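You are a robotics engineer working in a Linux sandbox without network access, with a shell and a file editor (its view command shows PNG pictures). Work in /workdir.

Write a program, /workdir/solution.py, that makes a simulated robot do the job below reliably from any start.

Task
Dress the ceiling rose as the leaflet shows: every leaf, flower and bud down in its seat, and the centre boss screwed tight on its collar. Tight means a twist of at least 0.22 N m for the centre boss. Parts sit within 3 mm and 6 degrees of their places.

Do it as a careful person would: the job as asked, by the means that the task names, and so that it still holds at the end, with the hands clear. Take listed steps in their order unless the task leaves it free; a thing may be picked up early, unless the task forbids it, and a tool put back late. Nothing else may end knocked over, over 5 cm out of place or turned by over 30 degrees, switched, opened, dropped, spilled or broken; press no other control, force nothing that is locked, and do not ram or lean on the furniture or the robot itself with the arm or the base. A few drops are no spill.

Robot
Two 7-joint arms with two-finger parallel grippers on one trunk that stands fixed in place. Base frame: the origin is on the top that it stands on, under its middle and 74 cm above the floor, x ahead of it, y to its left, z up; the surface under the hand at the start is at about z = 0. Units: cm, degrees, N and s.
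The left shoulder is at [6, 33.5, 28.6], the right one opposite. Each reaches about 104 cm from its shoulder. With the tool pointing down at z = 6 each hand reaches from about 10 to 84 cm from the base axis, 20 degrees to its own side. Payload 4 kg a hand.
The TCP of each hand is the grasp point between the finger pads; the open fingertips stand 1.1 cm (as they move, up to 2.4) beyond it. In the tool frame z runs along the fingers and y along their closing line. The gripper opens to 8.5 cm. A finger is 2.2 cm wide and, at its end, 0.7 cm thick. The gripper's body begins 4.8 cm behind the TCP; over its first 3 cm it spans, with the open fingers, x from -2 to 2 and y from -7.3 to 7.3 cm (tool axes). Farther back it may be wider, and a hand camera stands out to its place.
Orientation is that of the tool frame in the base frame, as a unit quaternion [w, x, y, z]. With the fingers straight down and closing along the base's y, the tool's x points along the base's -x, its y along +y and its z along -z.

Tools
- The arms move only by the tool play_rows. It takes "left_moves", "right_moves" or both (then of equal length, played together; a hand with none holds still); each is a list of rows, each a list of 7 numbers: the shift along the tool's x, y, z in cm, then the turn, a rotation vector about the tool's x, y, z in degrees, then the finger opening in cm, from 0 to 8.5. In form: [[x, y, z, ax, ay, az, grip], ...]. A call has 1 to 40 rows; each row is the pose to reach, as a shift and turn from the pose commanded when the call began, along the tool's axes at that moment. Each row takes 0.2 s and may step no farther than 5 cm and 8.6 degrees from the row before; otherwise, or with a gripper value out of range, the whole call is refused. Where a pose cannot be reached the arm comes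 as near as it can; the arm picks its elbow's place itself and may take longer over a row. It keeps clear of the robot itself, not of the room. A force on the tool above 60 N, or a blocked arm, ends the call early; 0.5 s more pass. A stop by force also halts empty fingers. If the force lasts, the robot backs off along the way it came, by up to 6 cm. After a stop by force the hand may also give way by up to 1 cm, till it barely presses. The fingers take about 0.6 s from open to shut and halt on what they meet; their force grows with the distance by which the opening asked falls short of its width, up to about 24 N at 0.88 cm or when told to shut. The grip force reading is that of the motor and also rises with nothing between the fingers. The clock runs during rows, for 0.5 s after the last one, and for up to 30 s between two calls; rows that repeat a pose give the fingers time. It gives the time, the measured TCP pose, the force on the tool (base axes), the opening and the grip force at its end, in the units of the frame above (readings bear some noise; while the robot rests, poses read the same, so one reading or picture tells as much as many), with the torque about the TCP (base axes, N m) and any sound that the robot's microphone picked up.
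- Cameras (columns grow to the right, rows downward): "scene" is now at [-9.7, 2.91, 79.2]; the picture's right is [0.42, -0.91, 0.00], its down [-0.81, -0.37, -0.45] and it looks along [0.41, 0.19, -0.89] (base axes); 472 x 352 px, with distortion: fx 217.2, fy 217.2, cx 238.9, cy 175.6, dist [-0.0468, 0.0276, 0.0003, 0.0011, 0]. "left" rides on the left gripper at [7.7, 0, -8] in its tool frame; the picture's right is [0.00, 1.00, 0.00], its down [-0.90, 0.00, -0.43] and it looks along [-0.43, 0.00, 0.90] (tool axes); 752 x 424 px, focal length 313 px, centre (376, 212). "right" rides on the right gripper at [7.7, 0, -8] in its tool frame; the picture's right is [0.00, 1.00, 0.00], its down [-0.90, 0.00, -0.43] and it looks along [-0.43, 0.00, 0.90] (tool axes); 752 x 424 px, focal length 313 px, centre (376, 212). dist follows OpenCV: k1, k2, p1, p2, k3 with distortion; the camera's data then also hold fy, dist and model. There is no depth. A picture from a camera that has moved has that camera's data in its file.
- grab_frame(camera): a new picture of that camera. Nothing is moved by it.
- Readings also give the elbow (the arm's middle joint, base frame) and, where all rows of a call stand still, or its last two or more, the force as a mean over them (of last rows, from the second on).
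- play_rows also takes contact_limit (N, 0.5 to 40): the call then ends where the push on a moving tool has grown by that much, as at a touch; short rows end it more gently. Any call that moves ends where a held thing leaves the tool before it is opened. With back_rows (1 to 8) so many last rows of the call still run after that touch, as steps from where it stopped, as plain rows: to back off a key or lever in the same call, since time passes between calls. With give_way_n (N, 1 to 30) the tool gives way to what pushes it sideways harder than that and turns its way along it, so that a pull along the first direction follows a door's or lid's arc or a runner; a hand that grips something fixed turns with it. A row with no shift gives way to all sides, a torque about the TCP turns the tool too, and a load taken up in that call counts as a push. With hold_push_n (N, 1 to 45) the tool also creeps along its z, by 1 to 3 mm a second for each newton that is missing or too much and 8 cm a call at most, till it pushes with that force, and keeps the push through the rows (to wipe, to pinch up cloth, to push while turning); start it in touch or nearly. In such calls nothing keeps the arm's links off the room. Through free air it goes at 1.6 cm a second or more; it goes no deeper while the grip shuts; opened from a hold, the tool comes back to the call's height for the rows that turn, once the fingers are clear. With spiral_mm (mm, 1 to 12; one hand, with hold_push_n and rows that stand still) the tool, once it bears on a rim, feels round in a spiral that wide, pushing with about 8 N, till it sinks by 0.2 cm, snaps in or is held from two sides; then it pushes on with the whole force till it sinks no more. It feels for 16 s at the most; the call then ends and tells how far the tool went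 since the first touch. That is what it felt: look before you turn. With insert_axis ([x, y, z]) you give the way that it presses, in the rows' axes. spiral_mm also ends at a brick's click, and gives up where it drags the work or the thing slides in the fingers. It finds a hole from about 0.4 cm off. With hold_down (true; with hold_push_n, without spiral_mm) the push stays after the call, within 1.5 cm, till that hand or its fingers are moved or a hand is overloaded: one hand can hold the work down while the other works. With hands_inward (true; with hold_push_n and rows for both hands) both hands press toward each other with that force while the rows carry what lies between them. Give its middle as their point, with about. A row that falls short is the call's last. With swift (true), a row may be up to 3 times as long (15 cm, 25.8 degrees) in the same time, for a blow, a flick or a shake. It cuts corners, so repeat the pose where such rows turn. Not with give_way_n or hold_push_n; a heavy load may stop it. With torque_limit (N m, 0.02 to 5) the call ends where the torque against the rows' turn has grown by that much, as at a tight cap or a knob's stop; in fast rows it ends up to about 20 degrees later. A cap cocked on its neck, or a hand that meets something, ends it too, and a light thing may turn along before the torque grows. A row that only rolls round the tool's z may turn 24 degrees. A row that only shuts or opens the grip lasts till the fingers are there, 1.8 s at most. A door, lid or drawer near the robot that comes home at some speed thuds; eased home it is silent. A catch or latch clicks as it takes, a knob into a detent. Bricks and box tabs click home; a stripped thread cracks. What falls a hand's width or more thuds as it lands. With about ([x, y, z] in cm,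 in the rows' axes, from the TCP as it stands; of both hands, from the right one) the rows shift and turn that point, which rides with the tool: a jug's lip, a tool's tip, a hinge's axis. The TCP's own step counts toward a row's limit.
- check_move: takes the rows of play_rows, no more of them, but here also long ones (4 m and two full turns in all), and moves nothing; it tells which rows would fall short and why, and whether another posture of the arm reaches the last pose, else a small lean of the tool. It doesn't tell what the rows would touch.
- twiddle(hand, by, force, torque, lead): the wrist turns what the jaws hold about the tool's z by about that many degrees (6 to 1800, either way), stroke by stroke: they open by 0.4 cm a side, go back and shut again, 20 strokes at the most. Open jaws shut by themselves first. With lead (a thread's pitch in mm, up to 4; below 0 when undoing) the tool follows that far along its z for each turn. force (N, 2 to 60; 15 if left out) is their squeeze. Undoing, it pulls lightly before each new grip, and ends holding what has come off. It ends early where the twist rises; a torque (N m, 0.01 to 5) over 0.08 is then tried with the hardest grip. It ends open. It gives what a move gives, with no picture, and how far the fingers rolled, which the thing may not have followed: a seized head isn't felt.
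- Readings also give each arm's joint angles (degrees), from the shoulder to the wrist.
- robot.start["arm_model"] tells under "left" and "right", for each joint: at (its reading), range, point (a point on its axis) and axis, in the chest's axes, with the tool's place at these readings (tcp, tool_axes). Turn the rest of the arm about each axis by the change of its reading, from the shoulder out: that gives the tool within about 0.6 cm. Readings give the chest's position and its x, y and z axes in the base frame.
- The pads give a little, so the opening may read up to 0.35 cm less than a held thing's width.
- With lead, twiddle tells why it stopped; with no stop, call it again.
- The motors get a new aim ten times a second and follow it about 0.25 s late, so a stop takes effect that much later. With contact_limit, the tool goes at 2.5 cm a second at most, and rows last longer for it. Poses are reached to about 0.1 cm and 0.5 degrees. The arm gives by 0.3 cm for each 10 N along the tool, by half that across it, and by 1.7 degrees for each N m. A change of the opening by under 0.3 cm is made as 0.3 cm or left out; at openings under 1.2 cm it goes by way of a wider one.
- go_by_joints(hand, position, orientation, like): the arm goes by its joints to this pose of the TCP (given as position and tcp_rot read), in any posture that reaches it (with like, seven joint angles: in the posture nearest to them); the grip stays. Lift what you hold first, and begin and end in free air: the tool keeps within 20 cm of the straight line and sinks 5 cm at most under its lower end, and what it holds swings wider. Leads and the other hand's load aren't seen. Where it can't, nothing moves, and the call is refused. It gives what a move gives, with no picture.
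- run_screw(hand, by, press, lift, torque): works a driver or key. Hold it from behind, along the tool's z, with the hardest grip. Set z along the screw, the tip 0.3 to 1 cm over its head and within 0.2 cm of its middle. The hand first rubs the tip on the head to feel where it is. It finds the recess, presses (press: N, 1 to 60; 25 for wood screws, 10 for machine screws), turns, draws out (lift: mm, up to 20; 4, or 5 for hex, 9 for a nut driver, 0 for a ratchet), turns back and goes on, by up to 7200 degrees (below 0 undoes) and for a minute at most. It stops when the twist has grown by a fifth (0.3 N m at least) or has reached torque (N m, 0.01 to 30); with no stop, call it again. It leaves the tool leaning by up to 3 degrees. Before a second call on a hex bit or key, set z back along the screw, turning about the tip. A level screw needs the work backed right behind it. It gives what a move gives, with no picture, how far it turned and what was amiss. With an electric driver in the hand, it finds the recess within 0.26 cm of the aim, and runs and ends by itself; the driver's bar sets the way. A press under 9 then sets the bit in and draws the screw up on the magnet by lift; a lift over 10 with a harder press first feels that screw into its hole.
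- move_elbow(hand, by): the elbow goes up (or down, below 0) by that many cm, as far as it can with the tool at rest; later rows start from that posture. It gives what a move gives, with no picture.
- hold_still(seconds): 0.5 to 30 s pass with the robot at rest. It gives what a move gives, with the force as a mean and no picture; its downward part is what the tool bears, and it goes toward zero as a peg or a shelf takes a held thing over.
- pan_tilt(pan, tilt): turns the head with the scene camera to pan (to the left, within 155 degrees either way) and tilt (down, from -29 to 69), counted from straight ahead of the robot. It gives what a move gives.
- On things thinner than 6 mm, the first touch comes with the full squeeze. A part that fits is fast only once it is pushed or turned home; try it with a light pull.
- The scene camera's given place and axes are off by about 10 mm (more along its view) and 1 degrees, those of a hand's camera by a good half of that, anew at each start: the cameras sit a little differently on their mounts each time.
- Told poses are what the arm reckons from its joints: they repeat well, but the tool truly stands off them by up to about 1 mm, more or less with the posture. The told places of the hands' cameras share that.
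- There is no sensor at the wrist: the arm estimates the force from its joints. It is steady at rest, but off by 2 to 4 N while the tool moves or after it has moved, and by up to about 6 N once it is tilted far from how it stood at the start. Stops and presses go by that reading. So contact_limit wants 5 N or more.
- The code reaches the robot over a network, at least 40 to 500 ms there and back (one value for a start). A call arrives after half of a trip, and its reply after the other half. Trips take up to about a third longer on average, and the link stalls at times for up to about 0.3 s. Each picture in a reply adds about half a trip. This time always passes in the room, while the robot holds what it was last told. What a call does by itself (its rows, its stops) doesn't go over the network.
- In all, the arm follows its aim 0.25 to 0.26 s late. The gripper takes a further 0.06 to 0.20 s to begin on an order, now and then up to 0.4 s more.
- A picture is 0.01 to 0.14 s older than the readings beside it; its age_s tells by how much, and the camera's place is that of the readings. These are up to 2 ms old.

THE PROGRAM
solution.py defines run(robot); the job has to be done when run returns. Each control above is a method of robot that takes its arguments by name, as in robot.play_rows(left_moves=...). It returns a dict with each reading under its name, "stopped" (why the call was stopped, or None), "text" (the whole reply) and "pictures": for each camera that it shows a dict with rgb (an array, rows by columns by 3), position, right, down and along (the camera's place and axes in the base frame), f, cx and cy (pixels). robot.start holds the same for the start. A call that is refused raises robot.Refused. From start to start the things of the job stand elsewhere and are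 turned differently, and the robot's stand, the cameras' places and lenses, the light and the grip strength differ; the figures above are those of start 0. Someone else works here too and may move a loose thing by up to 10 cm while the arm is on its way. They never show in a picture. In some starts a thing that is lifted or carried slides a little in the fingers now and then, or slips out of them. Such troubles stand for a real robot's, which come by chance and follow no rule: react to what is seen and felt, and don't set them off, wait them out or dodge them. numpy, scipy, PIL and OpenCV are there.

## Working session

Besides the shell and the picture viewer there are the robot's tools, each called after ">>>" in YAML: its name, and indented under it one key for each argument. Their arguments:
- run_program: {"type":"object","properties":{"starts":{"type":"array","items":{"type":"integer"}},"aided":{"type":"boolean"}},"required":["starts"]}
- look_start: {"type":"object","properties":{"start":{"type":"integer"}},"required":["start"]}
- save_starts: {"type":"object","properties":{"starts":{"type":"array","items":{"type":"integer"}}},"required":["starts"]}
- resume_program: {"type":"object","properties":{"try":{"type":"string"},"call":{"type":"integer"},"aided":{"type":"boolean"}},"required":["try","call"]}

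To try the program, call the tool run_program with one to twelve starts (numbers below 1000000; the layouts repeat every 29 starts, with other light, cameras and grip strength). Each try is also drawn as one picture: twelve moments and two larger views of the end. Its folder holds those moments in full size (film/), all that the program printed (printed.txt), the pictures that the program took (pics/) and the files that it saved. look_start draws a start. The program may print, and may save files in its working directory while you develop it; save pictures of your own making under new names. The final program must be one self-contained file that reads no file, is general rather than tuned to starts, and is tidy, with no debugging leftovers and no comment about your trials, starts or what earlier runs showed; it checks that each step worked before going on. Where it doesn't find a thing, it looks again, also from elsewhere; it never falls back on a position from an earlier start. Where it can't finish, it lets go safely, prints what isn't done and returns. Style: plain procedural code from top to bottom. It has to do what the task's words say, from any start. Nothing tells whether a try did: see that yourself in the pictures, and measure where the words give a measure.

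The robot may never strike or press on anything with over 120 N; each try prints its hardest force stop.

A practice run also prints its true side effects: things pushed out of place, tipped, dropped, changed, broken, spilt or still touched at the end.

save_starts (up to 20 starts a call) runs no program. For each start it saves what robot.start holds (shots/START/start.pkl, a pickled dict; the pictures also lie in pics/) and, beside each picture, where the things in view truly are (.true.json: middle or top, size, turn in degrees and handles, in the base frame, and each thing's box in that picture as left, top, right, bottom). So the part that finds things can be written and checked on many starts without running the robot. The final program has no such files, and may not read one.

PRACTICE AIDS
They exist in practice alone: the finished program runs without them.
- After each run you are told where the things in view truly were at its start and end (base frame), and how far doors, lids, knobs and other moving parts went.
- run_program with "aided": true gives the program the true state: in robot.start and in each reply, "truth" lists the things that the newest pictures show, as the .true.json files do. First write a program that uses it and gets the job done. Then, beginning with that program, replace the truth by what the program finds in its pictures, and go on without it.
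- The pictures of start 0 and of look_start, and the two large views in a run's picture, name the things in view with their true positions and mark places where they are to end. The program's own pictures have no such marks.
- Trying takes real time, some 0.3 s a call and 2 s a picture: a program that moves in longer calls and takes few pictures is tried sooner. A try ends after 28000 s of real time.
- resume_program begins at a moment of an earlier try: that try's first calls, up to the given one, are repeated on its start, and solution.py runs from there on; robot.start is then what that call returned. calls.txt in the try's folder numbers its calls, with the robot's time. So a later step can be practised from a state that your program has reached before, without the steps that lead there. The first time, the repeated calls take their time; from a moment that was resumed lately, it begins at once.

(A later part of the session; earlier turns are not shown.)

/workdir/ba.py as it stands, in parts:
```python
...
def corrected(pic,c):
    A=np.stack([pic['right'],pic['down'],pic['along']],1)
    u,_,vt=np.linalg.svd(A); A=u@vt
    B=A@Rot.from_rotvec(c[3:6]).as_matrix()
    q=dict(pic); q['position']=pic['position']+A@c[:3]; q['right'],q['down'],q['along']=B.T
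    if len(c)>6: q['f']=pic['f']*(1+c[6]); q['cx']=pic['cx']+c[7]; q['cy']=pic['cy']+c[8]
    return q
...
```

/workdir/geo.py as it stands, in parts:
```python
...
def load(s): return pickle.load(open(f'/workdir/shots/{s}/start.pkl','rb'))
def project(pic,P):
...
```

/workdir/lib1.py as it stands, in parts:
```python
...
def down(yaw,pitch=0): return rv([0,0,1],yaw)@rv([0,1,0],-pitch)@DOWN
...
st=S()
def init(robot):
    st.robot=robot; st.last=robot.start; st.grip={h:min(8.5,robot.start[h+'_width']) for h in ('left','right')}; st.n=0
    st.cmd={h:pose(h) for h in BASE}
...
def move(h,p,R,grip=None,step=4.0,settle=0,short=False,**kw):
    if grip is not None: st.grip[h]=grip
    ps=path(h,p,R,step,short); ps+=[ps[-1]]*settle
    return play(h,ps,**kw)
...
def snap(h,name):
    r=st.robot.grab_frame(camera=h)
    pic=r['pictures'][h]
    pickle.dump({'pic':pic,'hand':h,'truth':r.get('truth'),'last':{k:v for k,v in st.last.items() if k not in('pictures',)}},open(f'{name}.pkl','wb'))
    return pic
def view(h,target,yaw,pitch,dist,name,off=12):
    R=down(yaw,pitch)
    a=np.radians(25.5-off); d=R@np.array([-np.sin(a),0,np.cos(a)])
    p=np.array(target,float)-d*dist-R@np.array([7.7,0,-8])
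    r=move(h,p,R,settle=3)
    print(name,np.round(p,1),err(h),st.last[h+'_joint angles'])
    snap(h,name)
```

View /workdir/v/a.png

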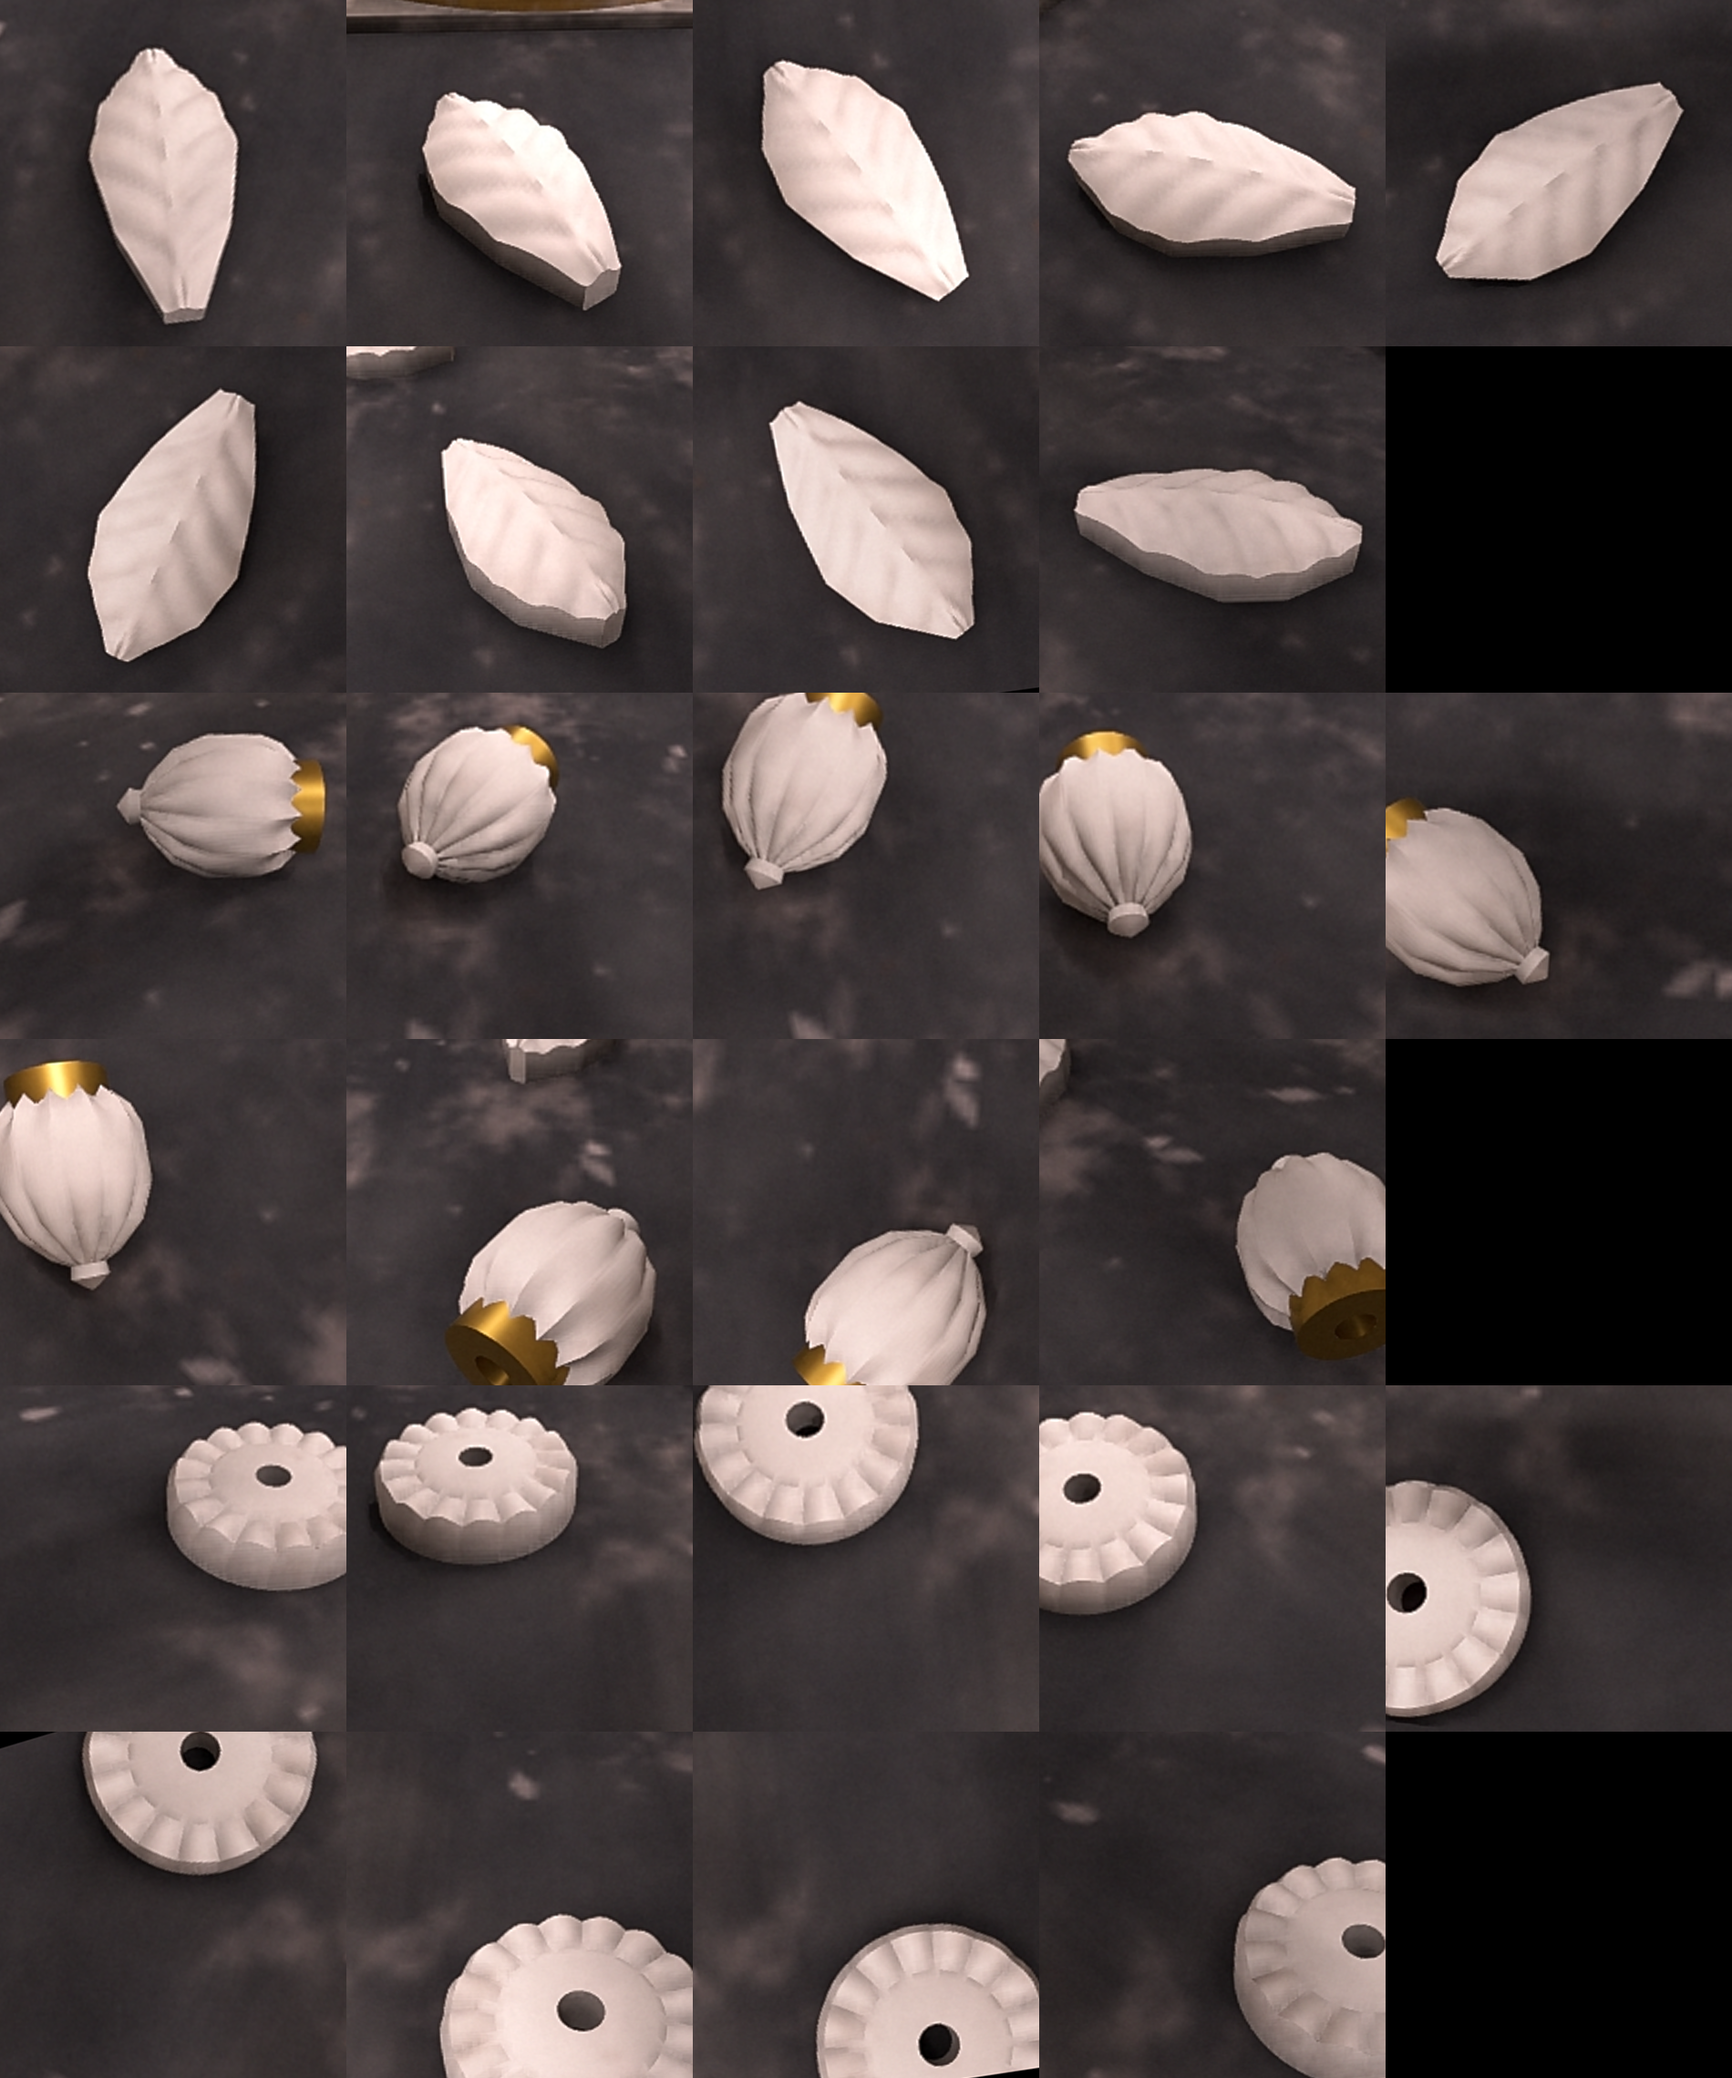

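```bash
cd /workdir; cat > fitm.py <<'E'
from ba import *
from scipy.ndimage import map_coordinates, gaussian_filter1d
def hull_of(pic,P):
    uv=project(pic,P).astype('f4')
    h=uv[cv2.convexHull(uv,returnPoints=False)[:,0]]
    uv=project(pic,P); h=uv[cv2.convexHull(uv.astype('f4'),returnPoints=False)[:,0]]
    e=np.roll(h,-1,0)-h; L=np.linalg.norm(e,axis=1); n=np.stack([e[:,1],-e[:,0]],1)/np.maximum(L,1e-9)[:,None]
    return h,e,L,n
def sdist(pic,P,q):
    h,e,L,n=hull_of(pic,P); k=L>1e-3
    return (q@n[k].T-(h[k]*n[k]).sum(1)).max(1)
def edges(pic,P,rng,N=80):
    h,e,L,n=hull_of(pic,P)
    s=(np.arange(N)+.5)/N*L.sum(); cs=np.r_[0,np.cumsum(L)]; i=np.searchsorted(cs,s)-1
    q=h[i]+e[i]*((s-cs[i])/L[i])[:,None]; n=n[i]
    t=np.arange(-rng-2,rng+2.01,.5)
    if 'g' not in pic: pic['g']=cv2.GaussianBlur(pic['rgb'].astype('f4').mean(2),(0,0),.6)
    S=q[:,None]+n[:,None]*t[None,:,None]
    pr=map_coordinates(pic['g'],[S[...,1],S[...,0]],order=1,mode='nearest')
    lg=-gaussian_filter1d(np.log(pr+5),1.5,axis=1,order=1)*2
    g=-gaussian_filter1d(pr,1.5,axis=1,order=1)*2
    out=[];
    for a in range(N):
        v=lg[a]; pk=[j for j in range(3,len(t)-3) if v[j]>=v[j-1] and v[j]>v[j+1] and v[j]>0.09 and v[j]>0.3*v.max()]
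        if not pk: continue
        j=pk[-1]; w=g[a]
        for _ in range(3):
            if 1<j and w[j-1]>w[j]: j-=1
        d=w[j-1]-2*w[j]+w[j+1]
        if d>=0: continue
        out.append(q[a]+n[a]*(t[j]+0.5*np.clip(0.5*(w[j-1]-w[j+1])/d,-1,1)))
    out=np.array(out).reshape(-1,2)
    return out[(out[:,0]>2)&(out[:,0]<749)&(out[:,1]>2)&(out[:,1]<421)]
def lathe(prof,n=24):
    a=np.arange(n)*2*np.pi/n
    return np.array([[r*np.cos(t),r*np.sin(t),z] for r,z in prof for t in a])
def place(M,p,R): return M@R.T+p
def fit(pics,build,x0,sig,rngs=(10,6,4,3,3)):
    x0=np.array(x0,float); x=x0.copy(); sig=np.array(sig,float)
    for rng in rngs:
        E=[edges(p,build(x),rng) for p in pics]
        def f(x):
            P=build(x); return np.concatenate([sdist(p,P,e) for p,e in zip(pics,E)]+[(x-x0)/sig*0.5])
        s=least_squares(f,x,loss='soft_l1',f_scale=0.7,diff_step=None,x_scale=sig); x=s.x
    print('res',np.median(np.abs(s.fun)),[len(e) for e in E])
    return x,E
def show(pics,P,E,out,n=330):
    ims=[]
    for p,e in zip(pics,E):
        h=hull_of(p,P)[0]; c=(h.max(0)+h.min(0))/2; k=n/(np.ptp(h,axis=0).max()*1.25)
        M=np.array([[k,0,n/2-k*c[0]],[0,k,n/2-k*c[1]]])
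        im=cv2.warpAffine(np.ascontiguousarray(p['rgb'][:,:,::-1]),M,(n,n),flags=cv2.INTER_CUBIC)
        cv2.polylines(im,[np.round((h*k+M[:,2])*16).astype('i4')],True,(0,255,0),1,cv2.LINE_AA,4)
        for q in e*k+M[:,2]: cv2.circle(im,(int(round(q[0])),int(round(q[1]))),1,(0,0,255),-1)
        ims.append(im[::-1,::-1])
    while len(ims)%5: ims.append(ims[0]*0)
    cv2.imwrite(out,np.vstack([np.hstack(ims[i:i+5]) for i in range(0,len(ims),5)]))
def Rz(d): return Rot.from_euler('z',d,degrees=True).as_matrix()
def Ry(d): return Rot.from_euler('y',d,degrees=True).as_matrix()
E
cat > t.py <<'E'
from fitm import *
np.set_printoptions(precision=3,suppress=True,linewidth=200)
R='runs/005_start11'; c=np.load('c11.npy')
def get(name): return [corrected(pickle.load(open(f,'rb'))['pic'],c) for f in sorted(glob.glob(R+f'/{name}??.pkl'))]
def leaf(x):
    X=x[4:9]; W=x[9:14]; H=x[14:19]; C=x[19:28].reshape(3,3)
    P=[[a,s*w,z] for a,w,h in zip(X,W,H) for s in(-1,1) for z in (0,h)]+[[a,s*w,z] for a,w,z in C for s in (-1,1)]
    return place(np.array(P),x[:3],Rz(x[3]))
pics=get('leaf')
x0=[35.4,24.1,-.1,-59, -3.8,-1.6,.55,2.2,3.8, .55,1.52,2,1.55,.28, 1,1,1,1,1, -1.5,.2,1.6, .3,.3,1.9, 2,.3,1.7]
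x,E=fit(pics,leaf,x0,[1,1,.1,5]+[.05,.3,.3,.3,.05]+[.3]*19); print(x); show(pics,leaf(x),E,'v/leaf.png')
pics=get('boss')
Z=np.array([0,.5,.9,1.5,2.2,2.9,3.5,4.0,4.4,4.7])
def boss(x): return place(lathe(list(zip(x[5:15],Z*x[15]))),x[:3],Rz(x[3])@Ry(90+x[4]))
x0=[47.7,26.0,1.7,52,0, 1.15,1.15,1.5,1.7,1.7,1.5,1.1,.6,.4,.02,1]
for it in range(2):
    x,E=fit(pics,boss,x0,[2,2,1,15,10]+[.3]*10+[.2],(25,15,10,6,4,3)); x0[:5]=x[:5]
print(x); show(pics,boss(x),E,'v/boss.png')
pics=get('collar')
def collar(x): return place(lathe([(x[3],0),(x[4],x[5]),(x[6],x[7])],36),x[:3],np.eye(3))
x0=[38.7,42,-.1,2.7,2.7,1,2.4,1.4]
for it in range(2):
    x,E=fit(pics,collar,x0,[2,2,.1]+[.3]*5,(25,15,10,6,4,3)); x0[:2]=x[:2]
print(x); show(pics,collar(x),E,'v/collar.png')
cv2.imwrite('v/a.png',np.vstack([cv2.imread(f'v/{n}.png') for n in ('leaf','boss','collar')]))
E
time python3 t.py
```

```text
res 0.390761286575362 [79, 78, 80, 80, 80, 80, 80, 80, 80]
[ 35.556  24.132  -0.012 -58.857  -3.825  -1.637   0.621   2.212   3.824   0.49    1.502   2.015   1.611   0.271   1.037   1.079   1.051   1.029   1.146  -1.5     0.2     1.6     0.3     0.3
   1.9     2.      0.3     1.7  ]
res 0.5620524623901133 [76, 76, 75, 73, 77, 76, 67, 66, 63]
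res 0.5793416738476367 [71, 80, 76, 78, 74, 72, 58, 62, 60]
[48.08  24.272  1.766 54.202  1.443  0.91   1.15   1.54   1.808  1.811  1.733  1.358  0.6    0.4   -0.129  1.07 ]Traceback (most recent call last):
  File "/workdir/t.py", line 23, in <module>
    x,E=fit(pics,collar,x0,[2,2,.1]+[.3]*5,(25,15,10,6,4,3)); x0[:2]=x[:2]
        ~~~^^^^^^^^^^^^^^^^^^^^^^^^^^^^^^^^^^^^^^^^^^^^^^^^^
  File "/workdir/fitm.py", line 44, in fit
    s=least_squares(f,x,loss='soft_l1',f_scale=0.7,diff_step=None,x_scale=sig); x=s.x
    return func(*args, **kwargs)
    result = trf(vector_fun.fun, vector_fun.jac, x0, f0, J0, lb, ub, ftol, xtol,
                 gtol, max_nfev, x_scale, loss_function, tr_solver,
                 tr_options.copy(), verbose, callback=callback_wrapped)
    return trf_no_bounds(
        fun, jac, x0, f0, J0, ftol, xtol, gtol, max_nfev, x_scale,
        loss_function, tr_solver, tr_options, verbose, callback=callback)
    f_new = fun(x_new)
    self._update_fun()
    ~~~~~~~~~~~~~~~~^^
    self.f = self.fun_wrapped(xp_copy(self.x))
             ~~~~~~~~~~~~~~~~^^^^^^^^^^^^^^^^^
    return np.atleast_1d(self.fun(x))
                         ~~~~~~~~^^^
    return self.f(x, *self.args, **self.kwargs)
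           ~~~~~~^^^^^^^^^^^^^^^^^^^^^^^^^^^^^^
  File "/workdir/fitm.py", line 43, in f
    P=build(x); return np.concatenate([sdist(p,P,e) for p,e in zip(pics,E)]+[(x-x0)/sig*0.5])
                                       ~~~~~^^^^^^^
  File "/workdir/fitm.py", line 11, in sdist
    return (q@n[k].T-(h[k]*n[k]).sum(1)).max(1)
           ~~~~~~~~~~~~~~~~~~~~~~~~~~~~~~~~~^^^
    return umr_maximum(a, axis, None, out, keepdims, initial, where)
ValueError: zero-size array to reduction operation maximum which has no identity

real	0m7.257s
user	0m12.948s
sys	0m0.119s
```

View /workdir/v/a.png

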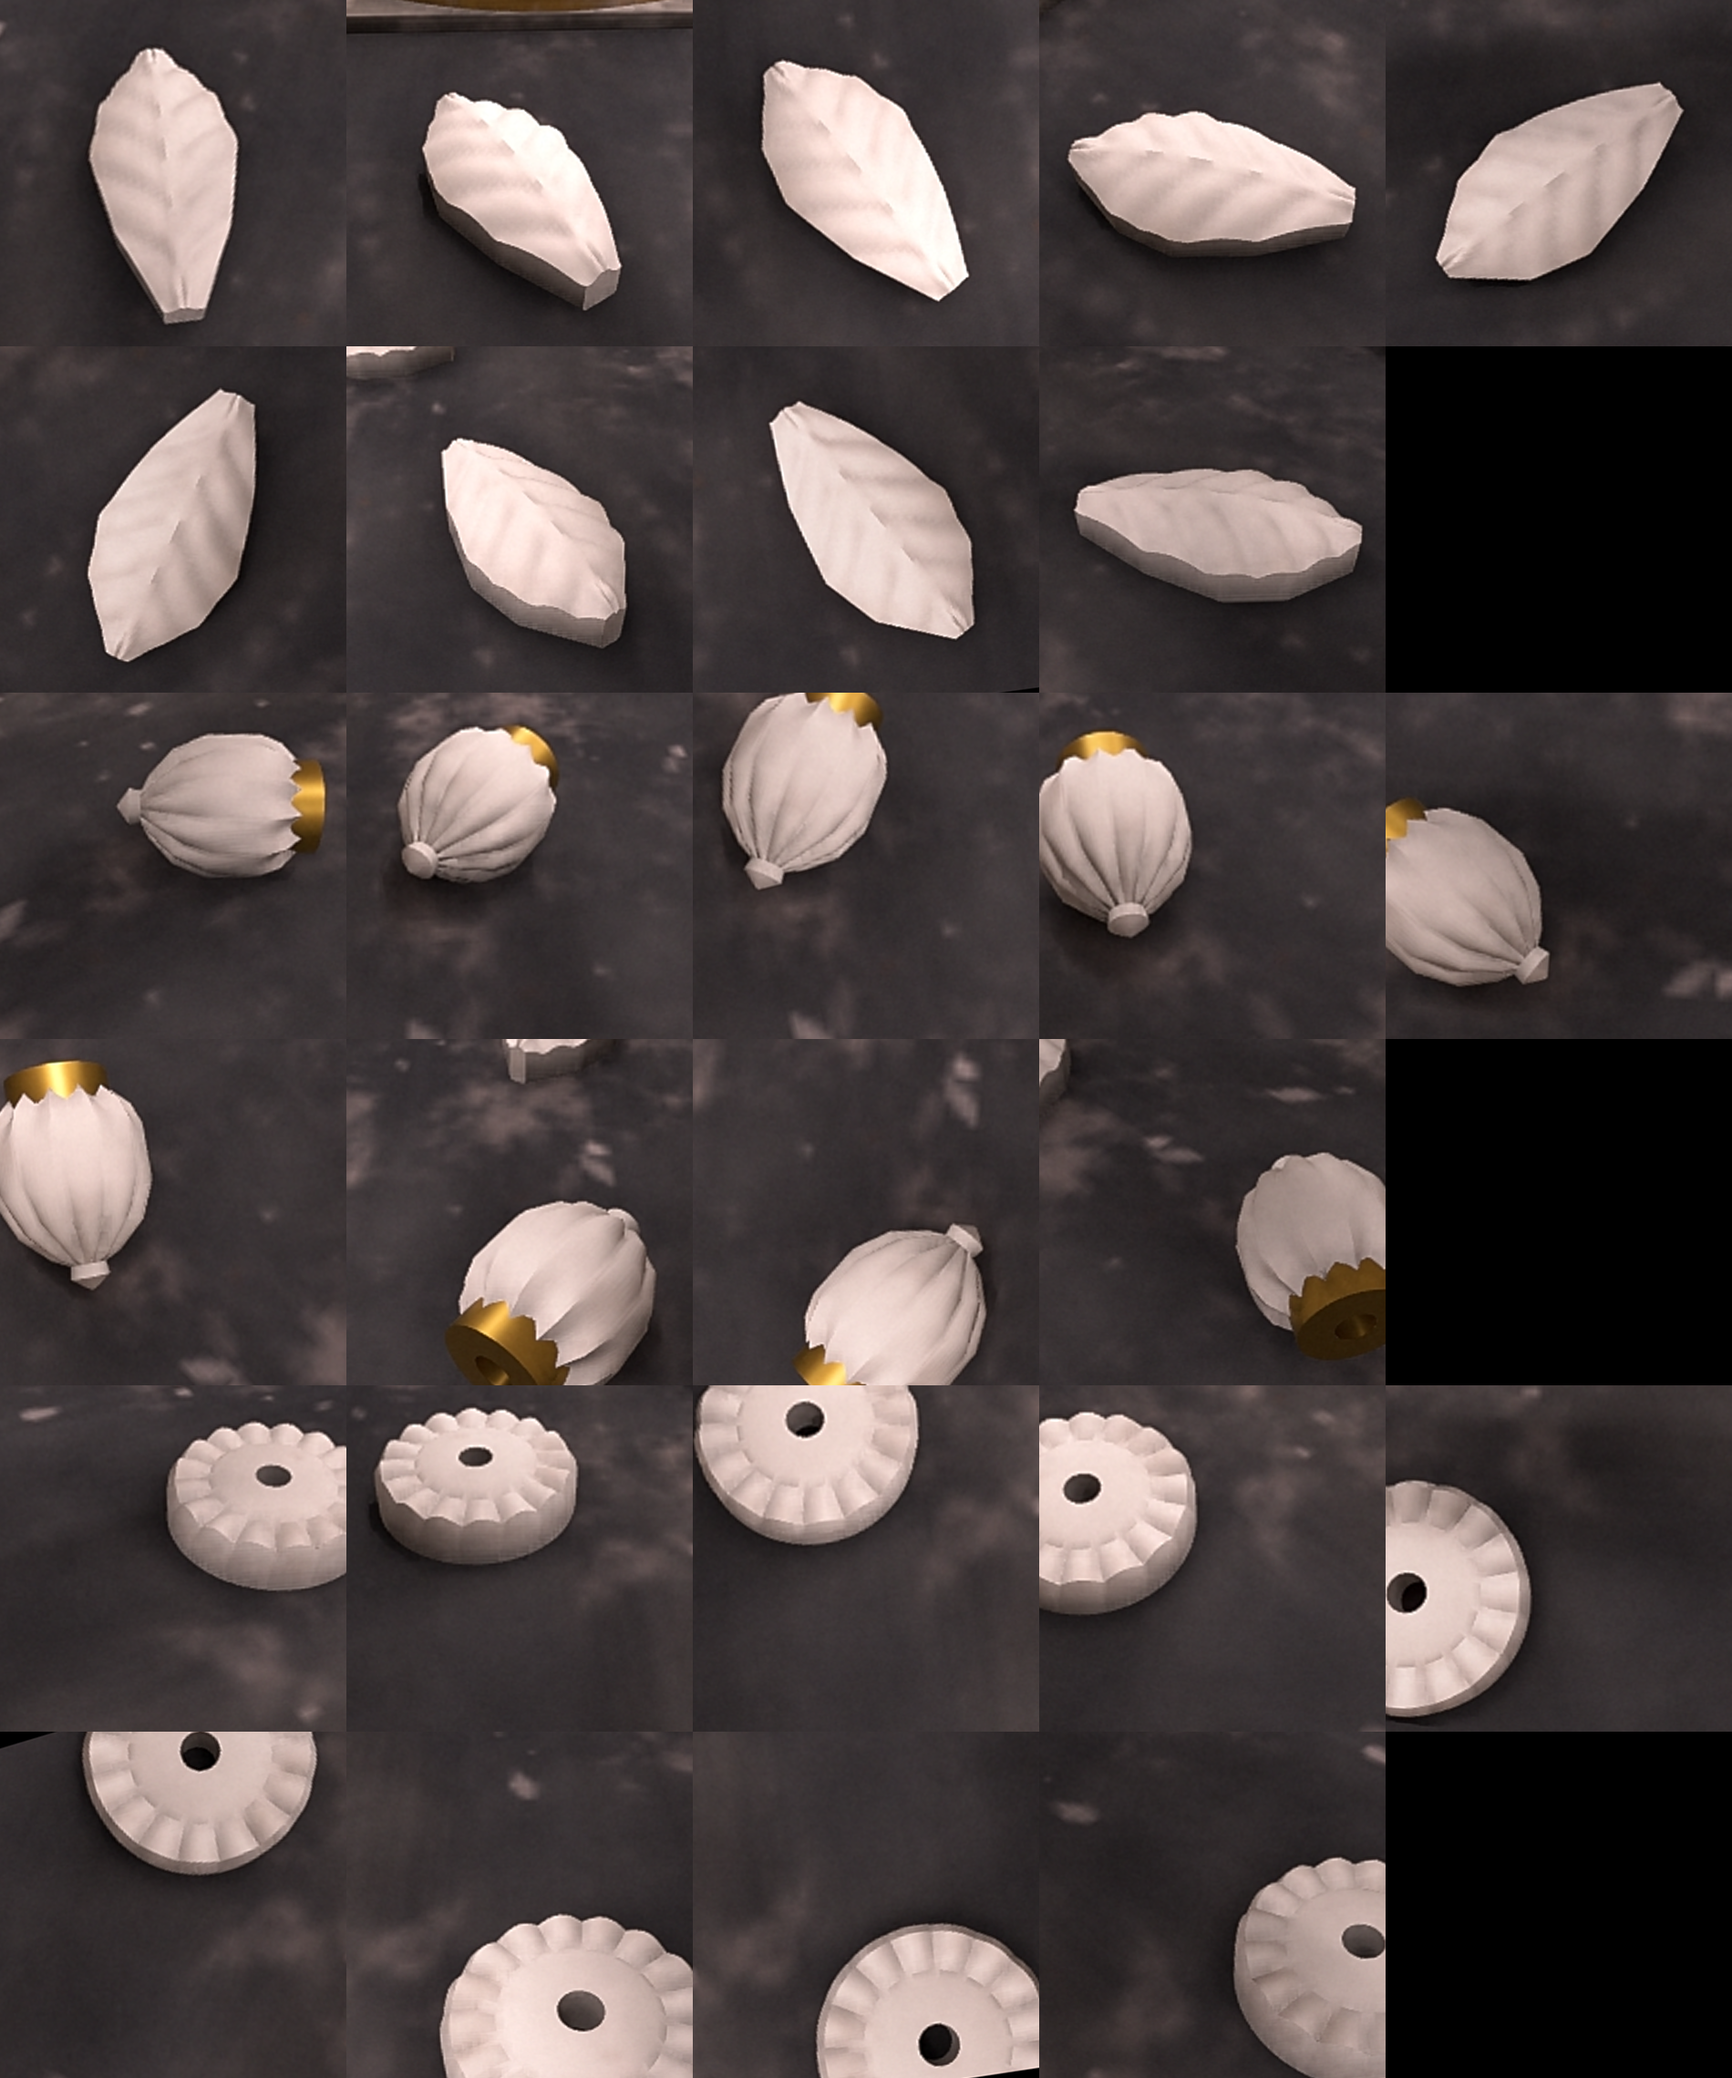

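```bash
cd /workdir; sed -i 's/x0=\[38.7,42,-.1,2.7/x0=[37.9,43.0,-.1,2.7/; s/x0=\[47.7,26.0,1.7,52,0/x0=[48.08,24.27,1.77,54,0/' t.py
python3 - <<'E'
from fitm import *
R='runs/005_start11'; c=np.load('c11.npy')
for i in (2,4,7):
    p=corrected(pickle.load(open(R+f'/collar0{i}.pkl','rb'))['pic'],c)
    m=(p['rgb'].mean(2)>130).astype('u1'); n,l,s,ce=cv2.connectedComponentsWithStats(m)
    for k in range(1,n):
        if s[k,4]>4000:
            d=ray(p,ce[k]); print(i,s[k,4],p['position']+d*(1-p['position'][2])/d[2])
E
```

```text
2 7837 [40.03460558 42.29616376  1.        ]
2 6001 [50.30819543 39.87550307  1.        ]
4 11407 [40.34268839 42.01228879  1.        ]
4 4113 [29.99190205 34.88566307  1.        ]
7 9913 [40.06348114 42.61670755  1.        ]
```

```bash
cd /workdir; export OMP_NUM_THREADS=1; sed -i 's/x0=\[37.9,43.0/x0=[40.2,42.3/' t.py; time python3 t.py
```

```text
res 0.390761286575362 [79, 78, 80, 80, 80, 80, 80, 80, 80]
[ 35.556  24.132  -0.012 -58.857  -3.825  -1.637   0.621   2.212   3.824   0.49    1.502   2.015   1.611   0.271   1.037   1.079   1.051   1.029   1.146  -1.5     0.2     1.6     0.3     0.3
   1.9     2.      0.3     1.7  ]
res 0.5745777410830755 [71, 80, 77, 79, 75, 73, 59, 62, 60]
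res 0.5481277970604452 [72, 80, 76, 78, 75, 72, 59, 62, 60]
[48.08  24.274  1.779 54.161  1.728  0.91   1.15   1.542  1.806  1.811  1.734  1.362  0.6    0.4   -0.128  1.069]
res 0.38428121327604003 [80, 80, 80, 79, 80, 53, 45, 41, 67]
res 0.384282580290062 [80, 80, 80, 79, 80, 53, 45, 41, 67]
[40.13  42.03  -0.105  2.813  2.816  0.948  2.688  1.212]
real	0m7.345s
user	0m7.264s
sys	0m0.104s
```

View /workdir/v/a.png

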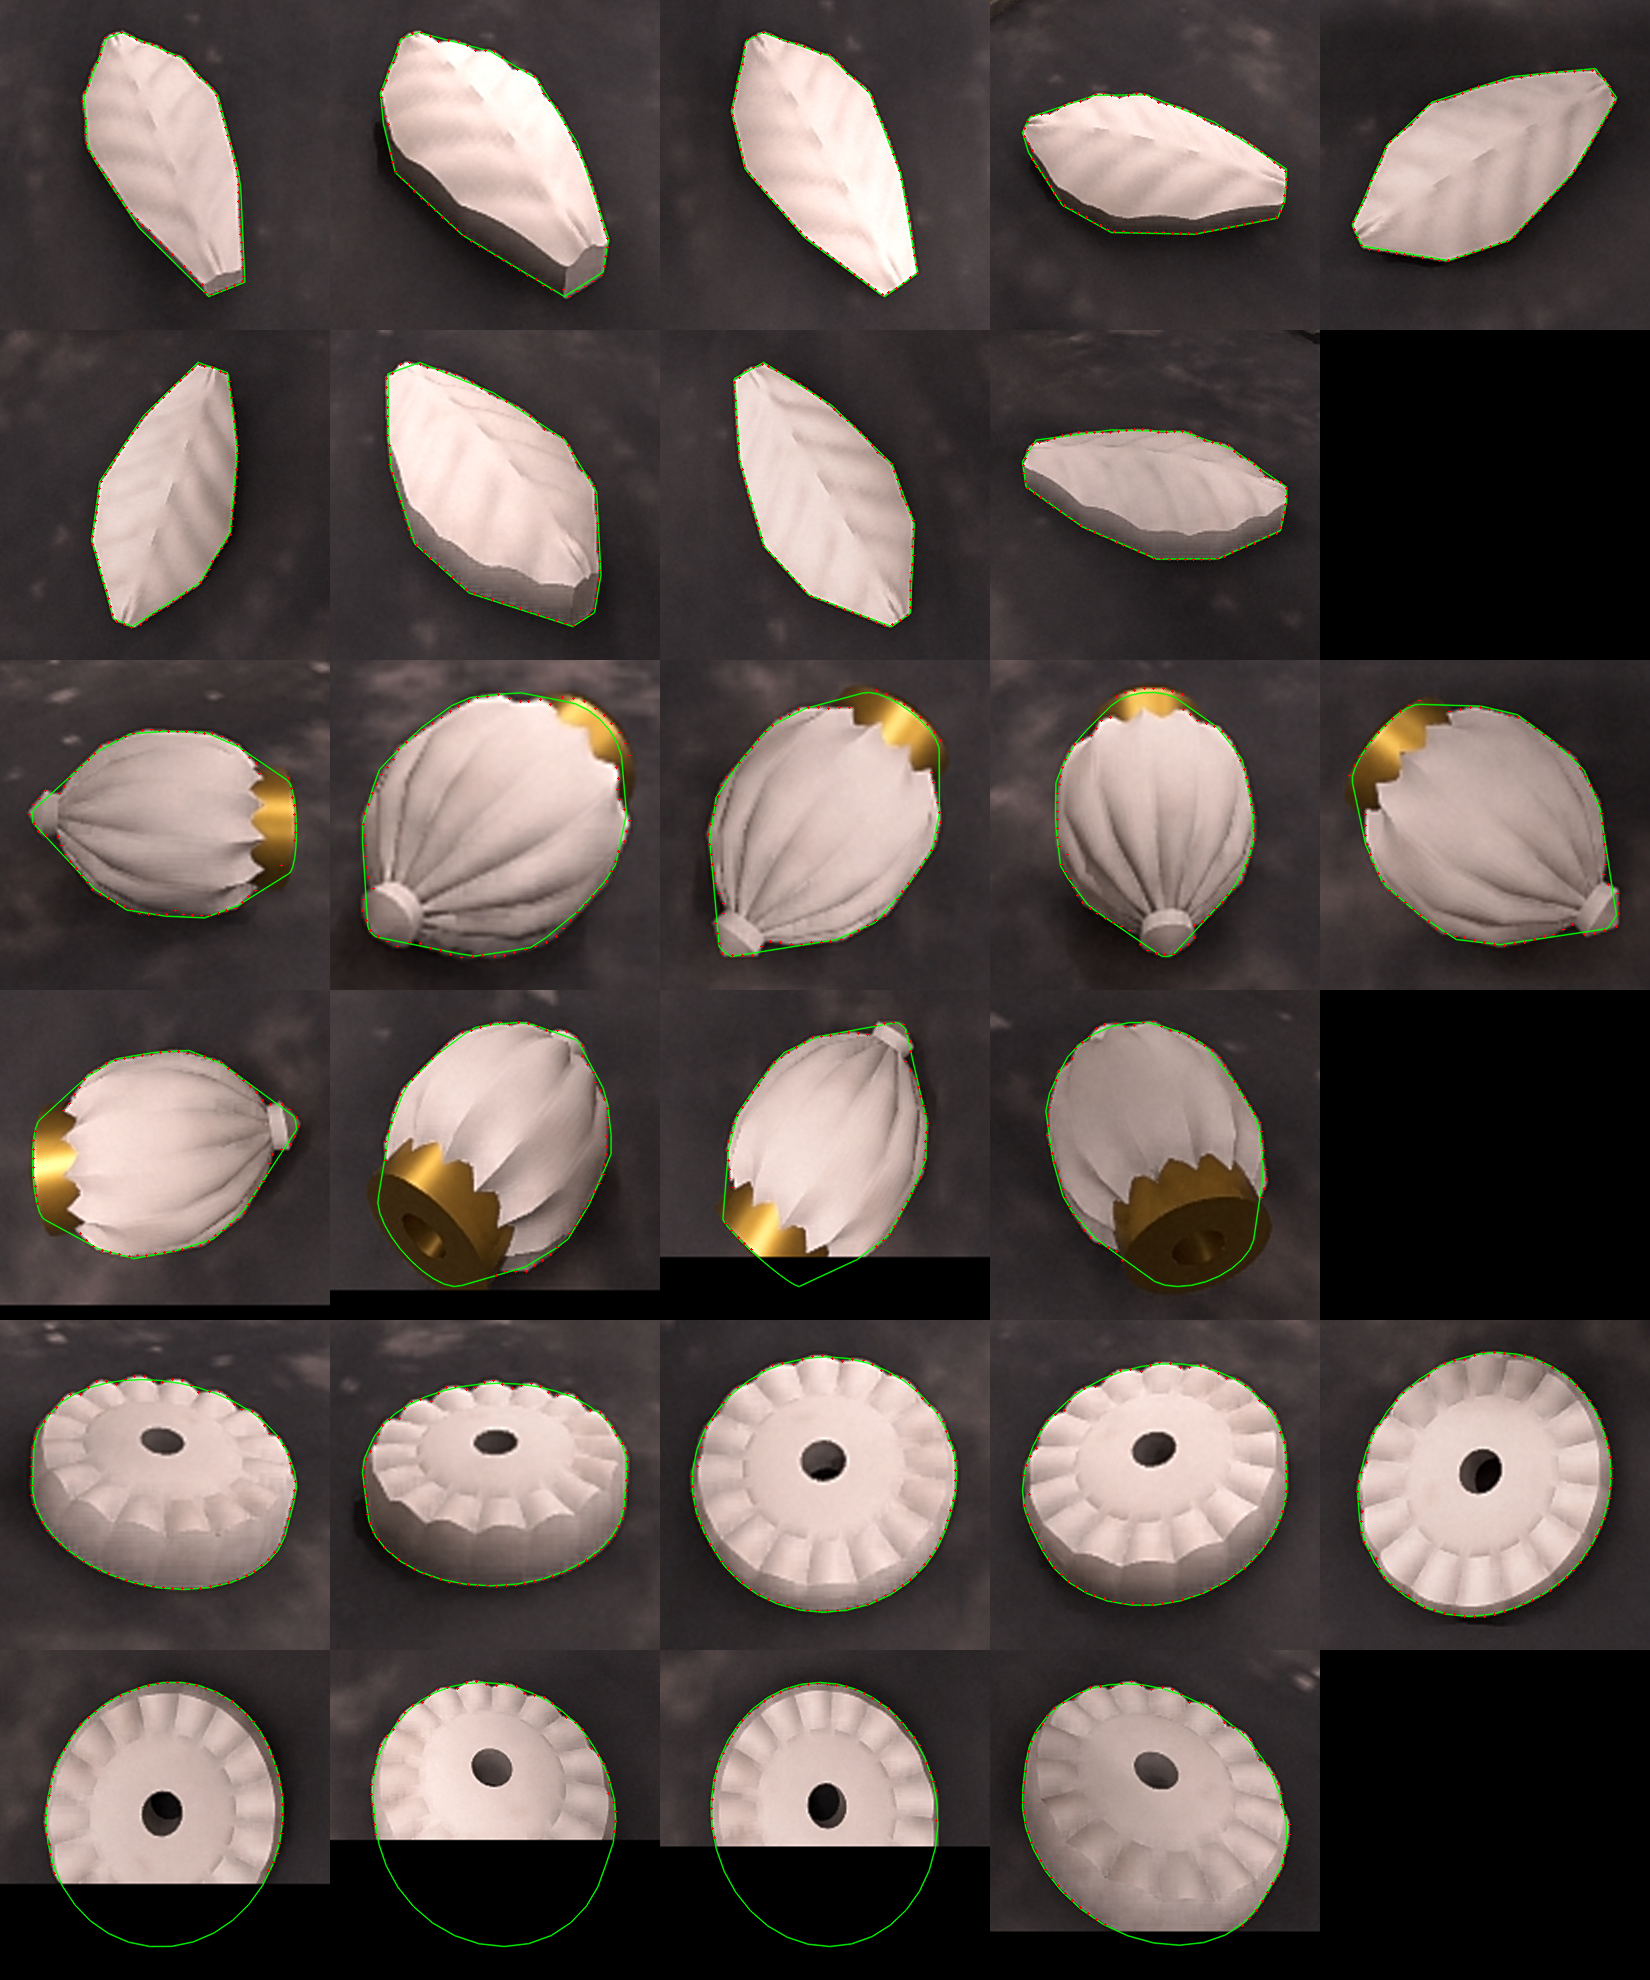

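```bash
cd /workdir; cat lib1.py > solution.py; cat >> solution.py <<'E'
def run(robot):
    init(robot)
    move('left',[40,50,30],down(90))
    h='right'
    move(h,[34,-5,25],down(0))
    c=[34,0,2]
    i=0
    for yaw,pitch,dist in [(0,0,32),(0,0,20),(0,25,20),(-60,0,20),(-60,-25,24),(-120,0,20),(-120,25,20),(180,0,20),(180,-20,24),(120,0,20)]:
        view(h,c,yaw,pitch,dist,f'rose{i:02d}'); i+=1
    move(h,[35,-20,22],down(180))
    for name,c in [('flower',[40.9,-20.7,1]),('bud',[44.9,-34.7,1.3])]:
        i=0
        for yaw,pitch,dist in [(30,35,13),(90,35,13),(90,0,13),(135,20,13),(180,0,13),(225,-10,13),(270,40,13),(270,0,13),(315,35,13)]:
            view(h,c,yaw,pitch,dist,f'{name}{i:02d}',off=5); i+=1
        move(h,st.cmd[h][0]+[0,0,8],down(315))
    # leaflet, final panel
    move(h,[45,-20,20],down(-20,30))
    move(h,[55,-24,13],down(-5,40),settle=3); snap(h,'panel')
    move(h,[40,-20,20],down(-60,0))
    # mast
    move(h,[22,-12,18],down(150,35),settle=3); snap(h,'mast0')
    move(h,[14,-18,18],down(120,35),settle=3); snap(h,'mast1')
    move(h,[34,-20,20],down(180,0))
    # the other hand
    move(h,[36,-14,22],down(90,50),settle=3)
    for i,(yaw,g) in enumerate([(90,8.5),(90,4.0),(0,4.0),(0,1.8)]):
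        move('left',[36,10,14],down(yaw),grip=g,settle=4); snap(h,f'hand{i}')
E
```

```text
(no output)
```

>>> run_program:
  starts: [11]

```text
start 11: the program ran to its end; ended at 95 s after 79 calls; force stops 0; side effects: none; picture: runs/006_start11/film.png
truly, at the start (base frame, cm): plaster leaf middle [10.2, 5.5, 1.0], turned -179.0 degrees; plaster flower middle [34.0, -24.7, 1.0], turned -86.0 degrees; plaster bud middle [22.7, -42.2, 1.3], turned -118.0 degrees; plaster leaf middle [29.1, 34.9, 1.0], turned -6.0 degrees; plaster flower middle [33.1, -34.8, 1.0], turned -62.0 degrees; plaster bud middle [24.9, -37.9, 1.3], turned -61.0 degrees; plaster flower middle [40.9, -20.7, 1.0], turned -159.0 degrees; plaster bud middle [45.1, -28.9, 1.3], turned -14.0 degrees; plaster leaf middle [35.4, 24.1, 1.0], turned -59.0 degrees; plaster flower middle [13.1, -25.6, 1.0], turned -146.0 degrees; plaster bud middle [44.9, -34.7, 1.3], turned -173.0 degrees; plaster leaf middle [50.1, 39.6, 1.0], turned -120.0 degrees; plaster flower middle [30.7, -18.3, 1.0], turned 156.0 degrees; plaster bud middle [49.3, -21.7, 1.3], turned -106.0 degrees; plaster leaf middle [14.3, 21.7, 1.0], turned 23.0 degrees; plaster flower middle [10.5, -13.0, 1.0], turned -39.0 degrees
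truly, at the end (base frame, cm): plaster leaf middle [10.2, 5.5, 1.0], turned -179.0 degrees; plaster flower middle [34.0, -24.7, 1.0], turned -86.0 degrees; plaster bud middle [22.7, -42.2, 1.3], turned -118.0 degrees; plaster leaf middle [29.1, 34.9, 1.0], turned -6.0 degrees; plaster flower middle [33.1, -34.8, 1.0], turned -62.0 degrees; plaster bud middle [24.9, -37.9, 1.3], turned -61.0 degrees; plaster flower middle [40.9, -20.7, 1.0], turned -159.0 degrees; plaster bud middle [45.1, -28.9, 1.3], turned -14.0 degrees; plaster leaf middle [35.4, 24.1, 1.0], turned -59.0 degrees; plaster flower middle [13.1, -25.6, 1.0], turned -146.0 degrees; plaster bud middle [44.9, -34.7, 1.3], turned -173.0 degrees; plaster leaf middle [50.1, 39.6, 1.0], turned -120.0 degrees; plaster flower middle [30.7, -18.3, 1.0], turned 156.0 degrees; plaster bud middle [49.3, -21.7, 1.3], turned -106.0 degrees; plaster leaf middle [14.3, 21.7, 1.0], turned 23.0 degrees; plaster flower middle [10.5, -13.0, 1.0], turned -39.0 degrees
6.2] (array([0., 0., 0.]), array([0., 0., 0.])) [78.6, 104.4, 137.5, 125.0, -73.9, 117.6, -175.2]
STOPPED None ['row 2 (row 2: joint 6, 7 at its end (1 is at the shoulder); short by 0.5 cm and 9.0 degrees)']
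bud00 [ 45.1 -34.6   6.5] (array([0., 0., 0.]), array([0., 0., 0.])) [70.5, 79.7, 127.5, 115.8, -62.9, 117.4, -175.2]
STOPPED None ['row 1 (row 1: joint 6, 7 at its end (1 is at the shoulder); short by 0.5 cm and 6.0 degrees)']
bud01 [ 44.9 -34.5   6.5] (array([0., 0., 0.]), array([0., 0., 0.])) [70.0, 79.5, 127.2, 116.2, -63.0, 117.4, -175.3]
STOPPED None ['row 1 (row 1: joint 6, 7 at its end (1 is at the shoulder); short by 0.6 cm and 7.0 degrees)']
bud02 [ 44.9 -31.6   5.5] (array([0., 0., 0.]), array([0., 0., 0.])) [70.0, 79.6, 127.3, 116.5, -62.9, 117.3, -175.5]
STOPPED None ['row 1 (row 1: joint 6, 7 at its end (1 is at the shoulder); short by 0.7 cm and 7.0 degrees)']
bud03 [ 43.8 -33.6   6.3] (array([0., 0., 0.]), array([0., 0., 0.])) [69.9, 79.5, 127.2, 116.6, -62.8, 117.2, -175.3]
STOPPED None ['row 1 (row 1: joint 6, 7 at its end (1 is at the shoulder); short by 1.0 cm and 7.0 degrees)']
bud04 [ 41.8 -34.7   5.5] (array([0., 0., 0.]), array([0., 0., 0.])) [69.5, 79.6, 127.2, 116.9, -62.8, 117.1, -175.7]
STOPPED None ['row 1 (row 1: joint 6, 7 at its end (1 is at the shoulder); short by 1.4 cm and 5.0 degrees)']
bud05 [ 42.2 -37.4   4.9] (array([0., 0., 0.]), array([0., 0., 0.])) [68.5, 80.1, 127.7, 118.0, -63.0, 117.4, -175.3]
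STOPPED None ['row 1 (row 1: joint 6, 7 at its end (1 is at the shoulder); short by 1.5 cm and 4.0 degrees)']
bud06 [ 44.9 -34.4   6.5] (array([0., 0., 0.]), array([0., 0., 0.])) [68.3, 80.8, 127.7, 118.0, -63.0, 116.8, -175.5]
STOPPED None ['row 3 (row 3: joint 6, 7 at its end (1 is at the shoulder); short by 1.9 cm and 3.0 degrees)']
bud07 [ 44.9 -37.8   5.5] (array([0., 0., 0.]), array([0., 0., 0.])) [53.2, 87.8, 124.1, 121.6, -69.4, 117.5, -175.4]
bud08 [ 45.  -34.8   6.5] (array([ 0.03, -0.02,  0.07]), array([-0.1 ,  0.02, -0.03])) [67.6, 104.5, 116.7, 138.4, -93.6, 86.0, -158.1]
STOPPED None ['row 14 (row 14: joint 5, 7 at its end (1 is at the shoulder); short by 1.1 cm and 8.0 degrees)']
STOPPED None ['row 1 (row 1: joint 5, 7 at its end (1 is at the shoulder); short by 1.0 cm and 6.0 degrees)']
STOPPED None ['row 1 (row 1: joint 5, 7 at its end (1 is at the shoulder); short by 0.5 cm and 5.0 degrees)']
STOPPED None ['row 1 (row 1: joint 5, 7 at its end (1 is at the shoulder); short by 0.3 cm and 6.0 degrees)']
```

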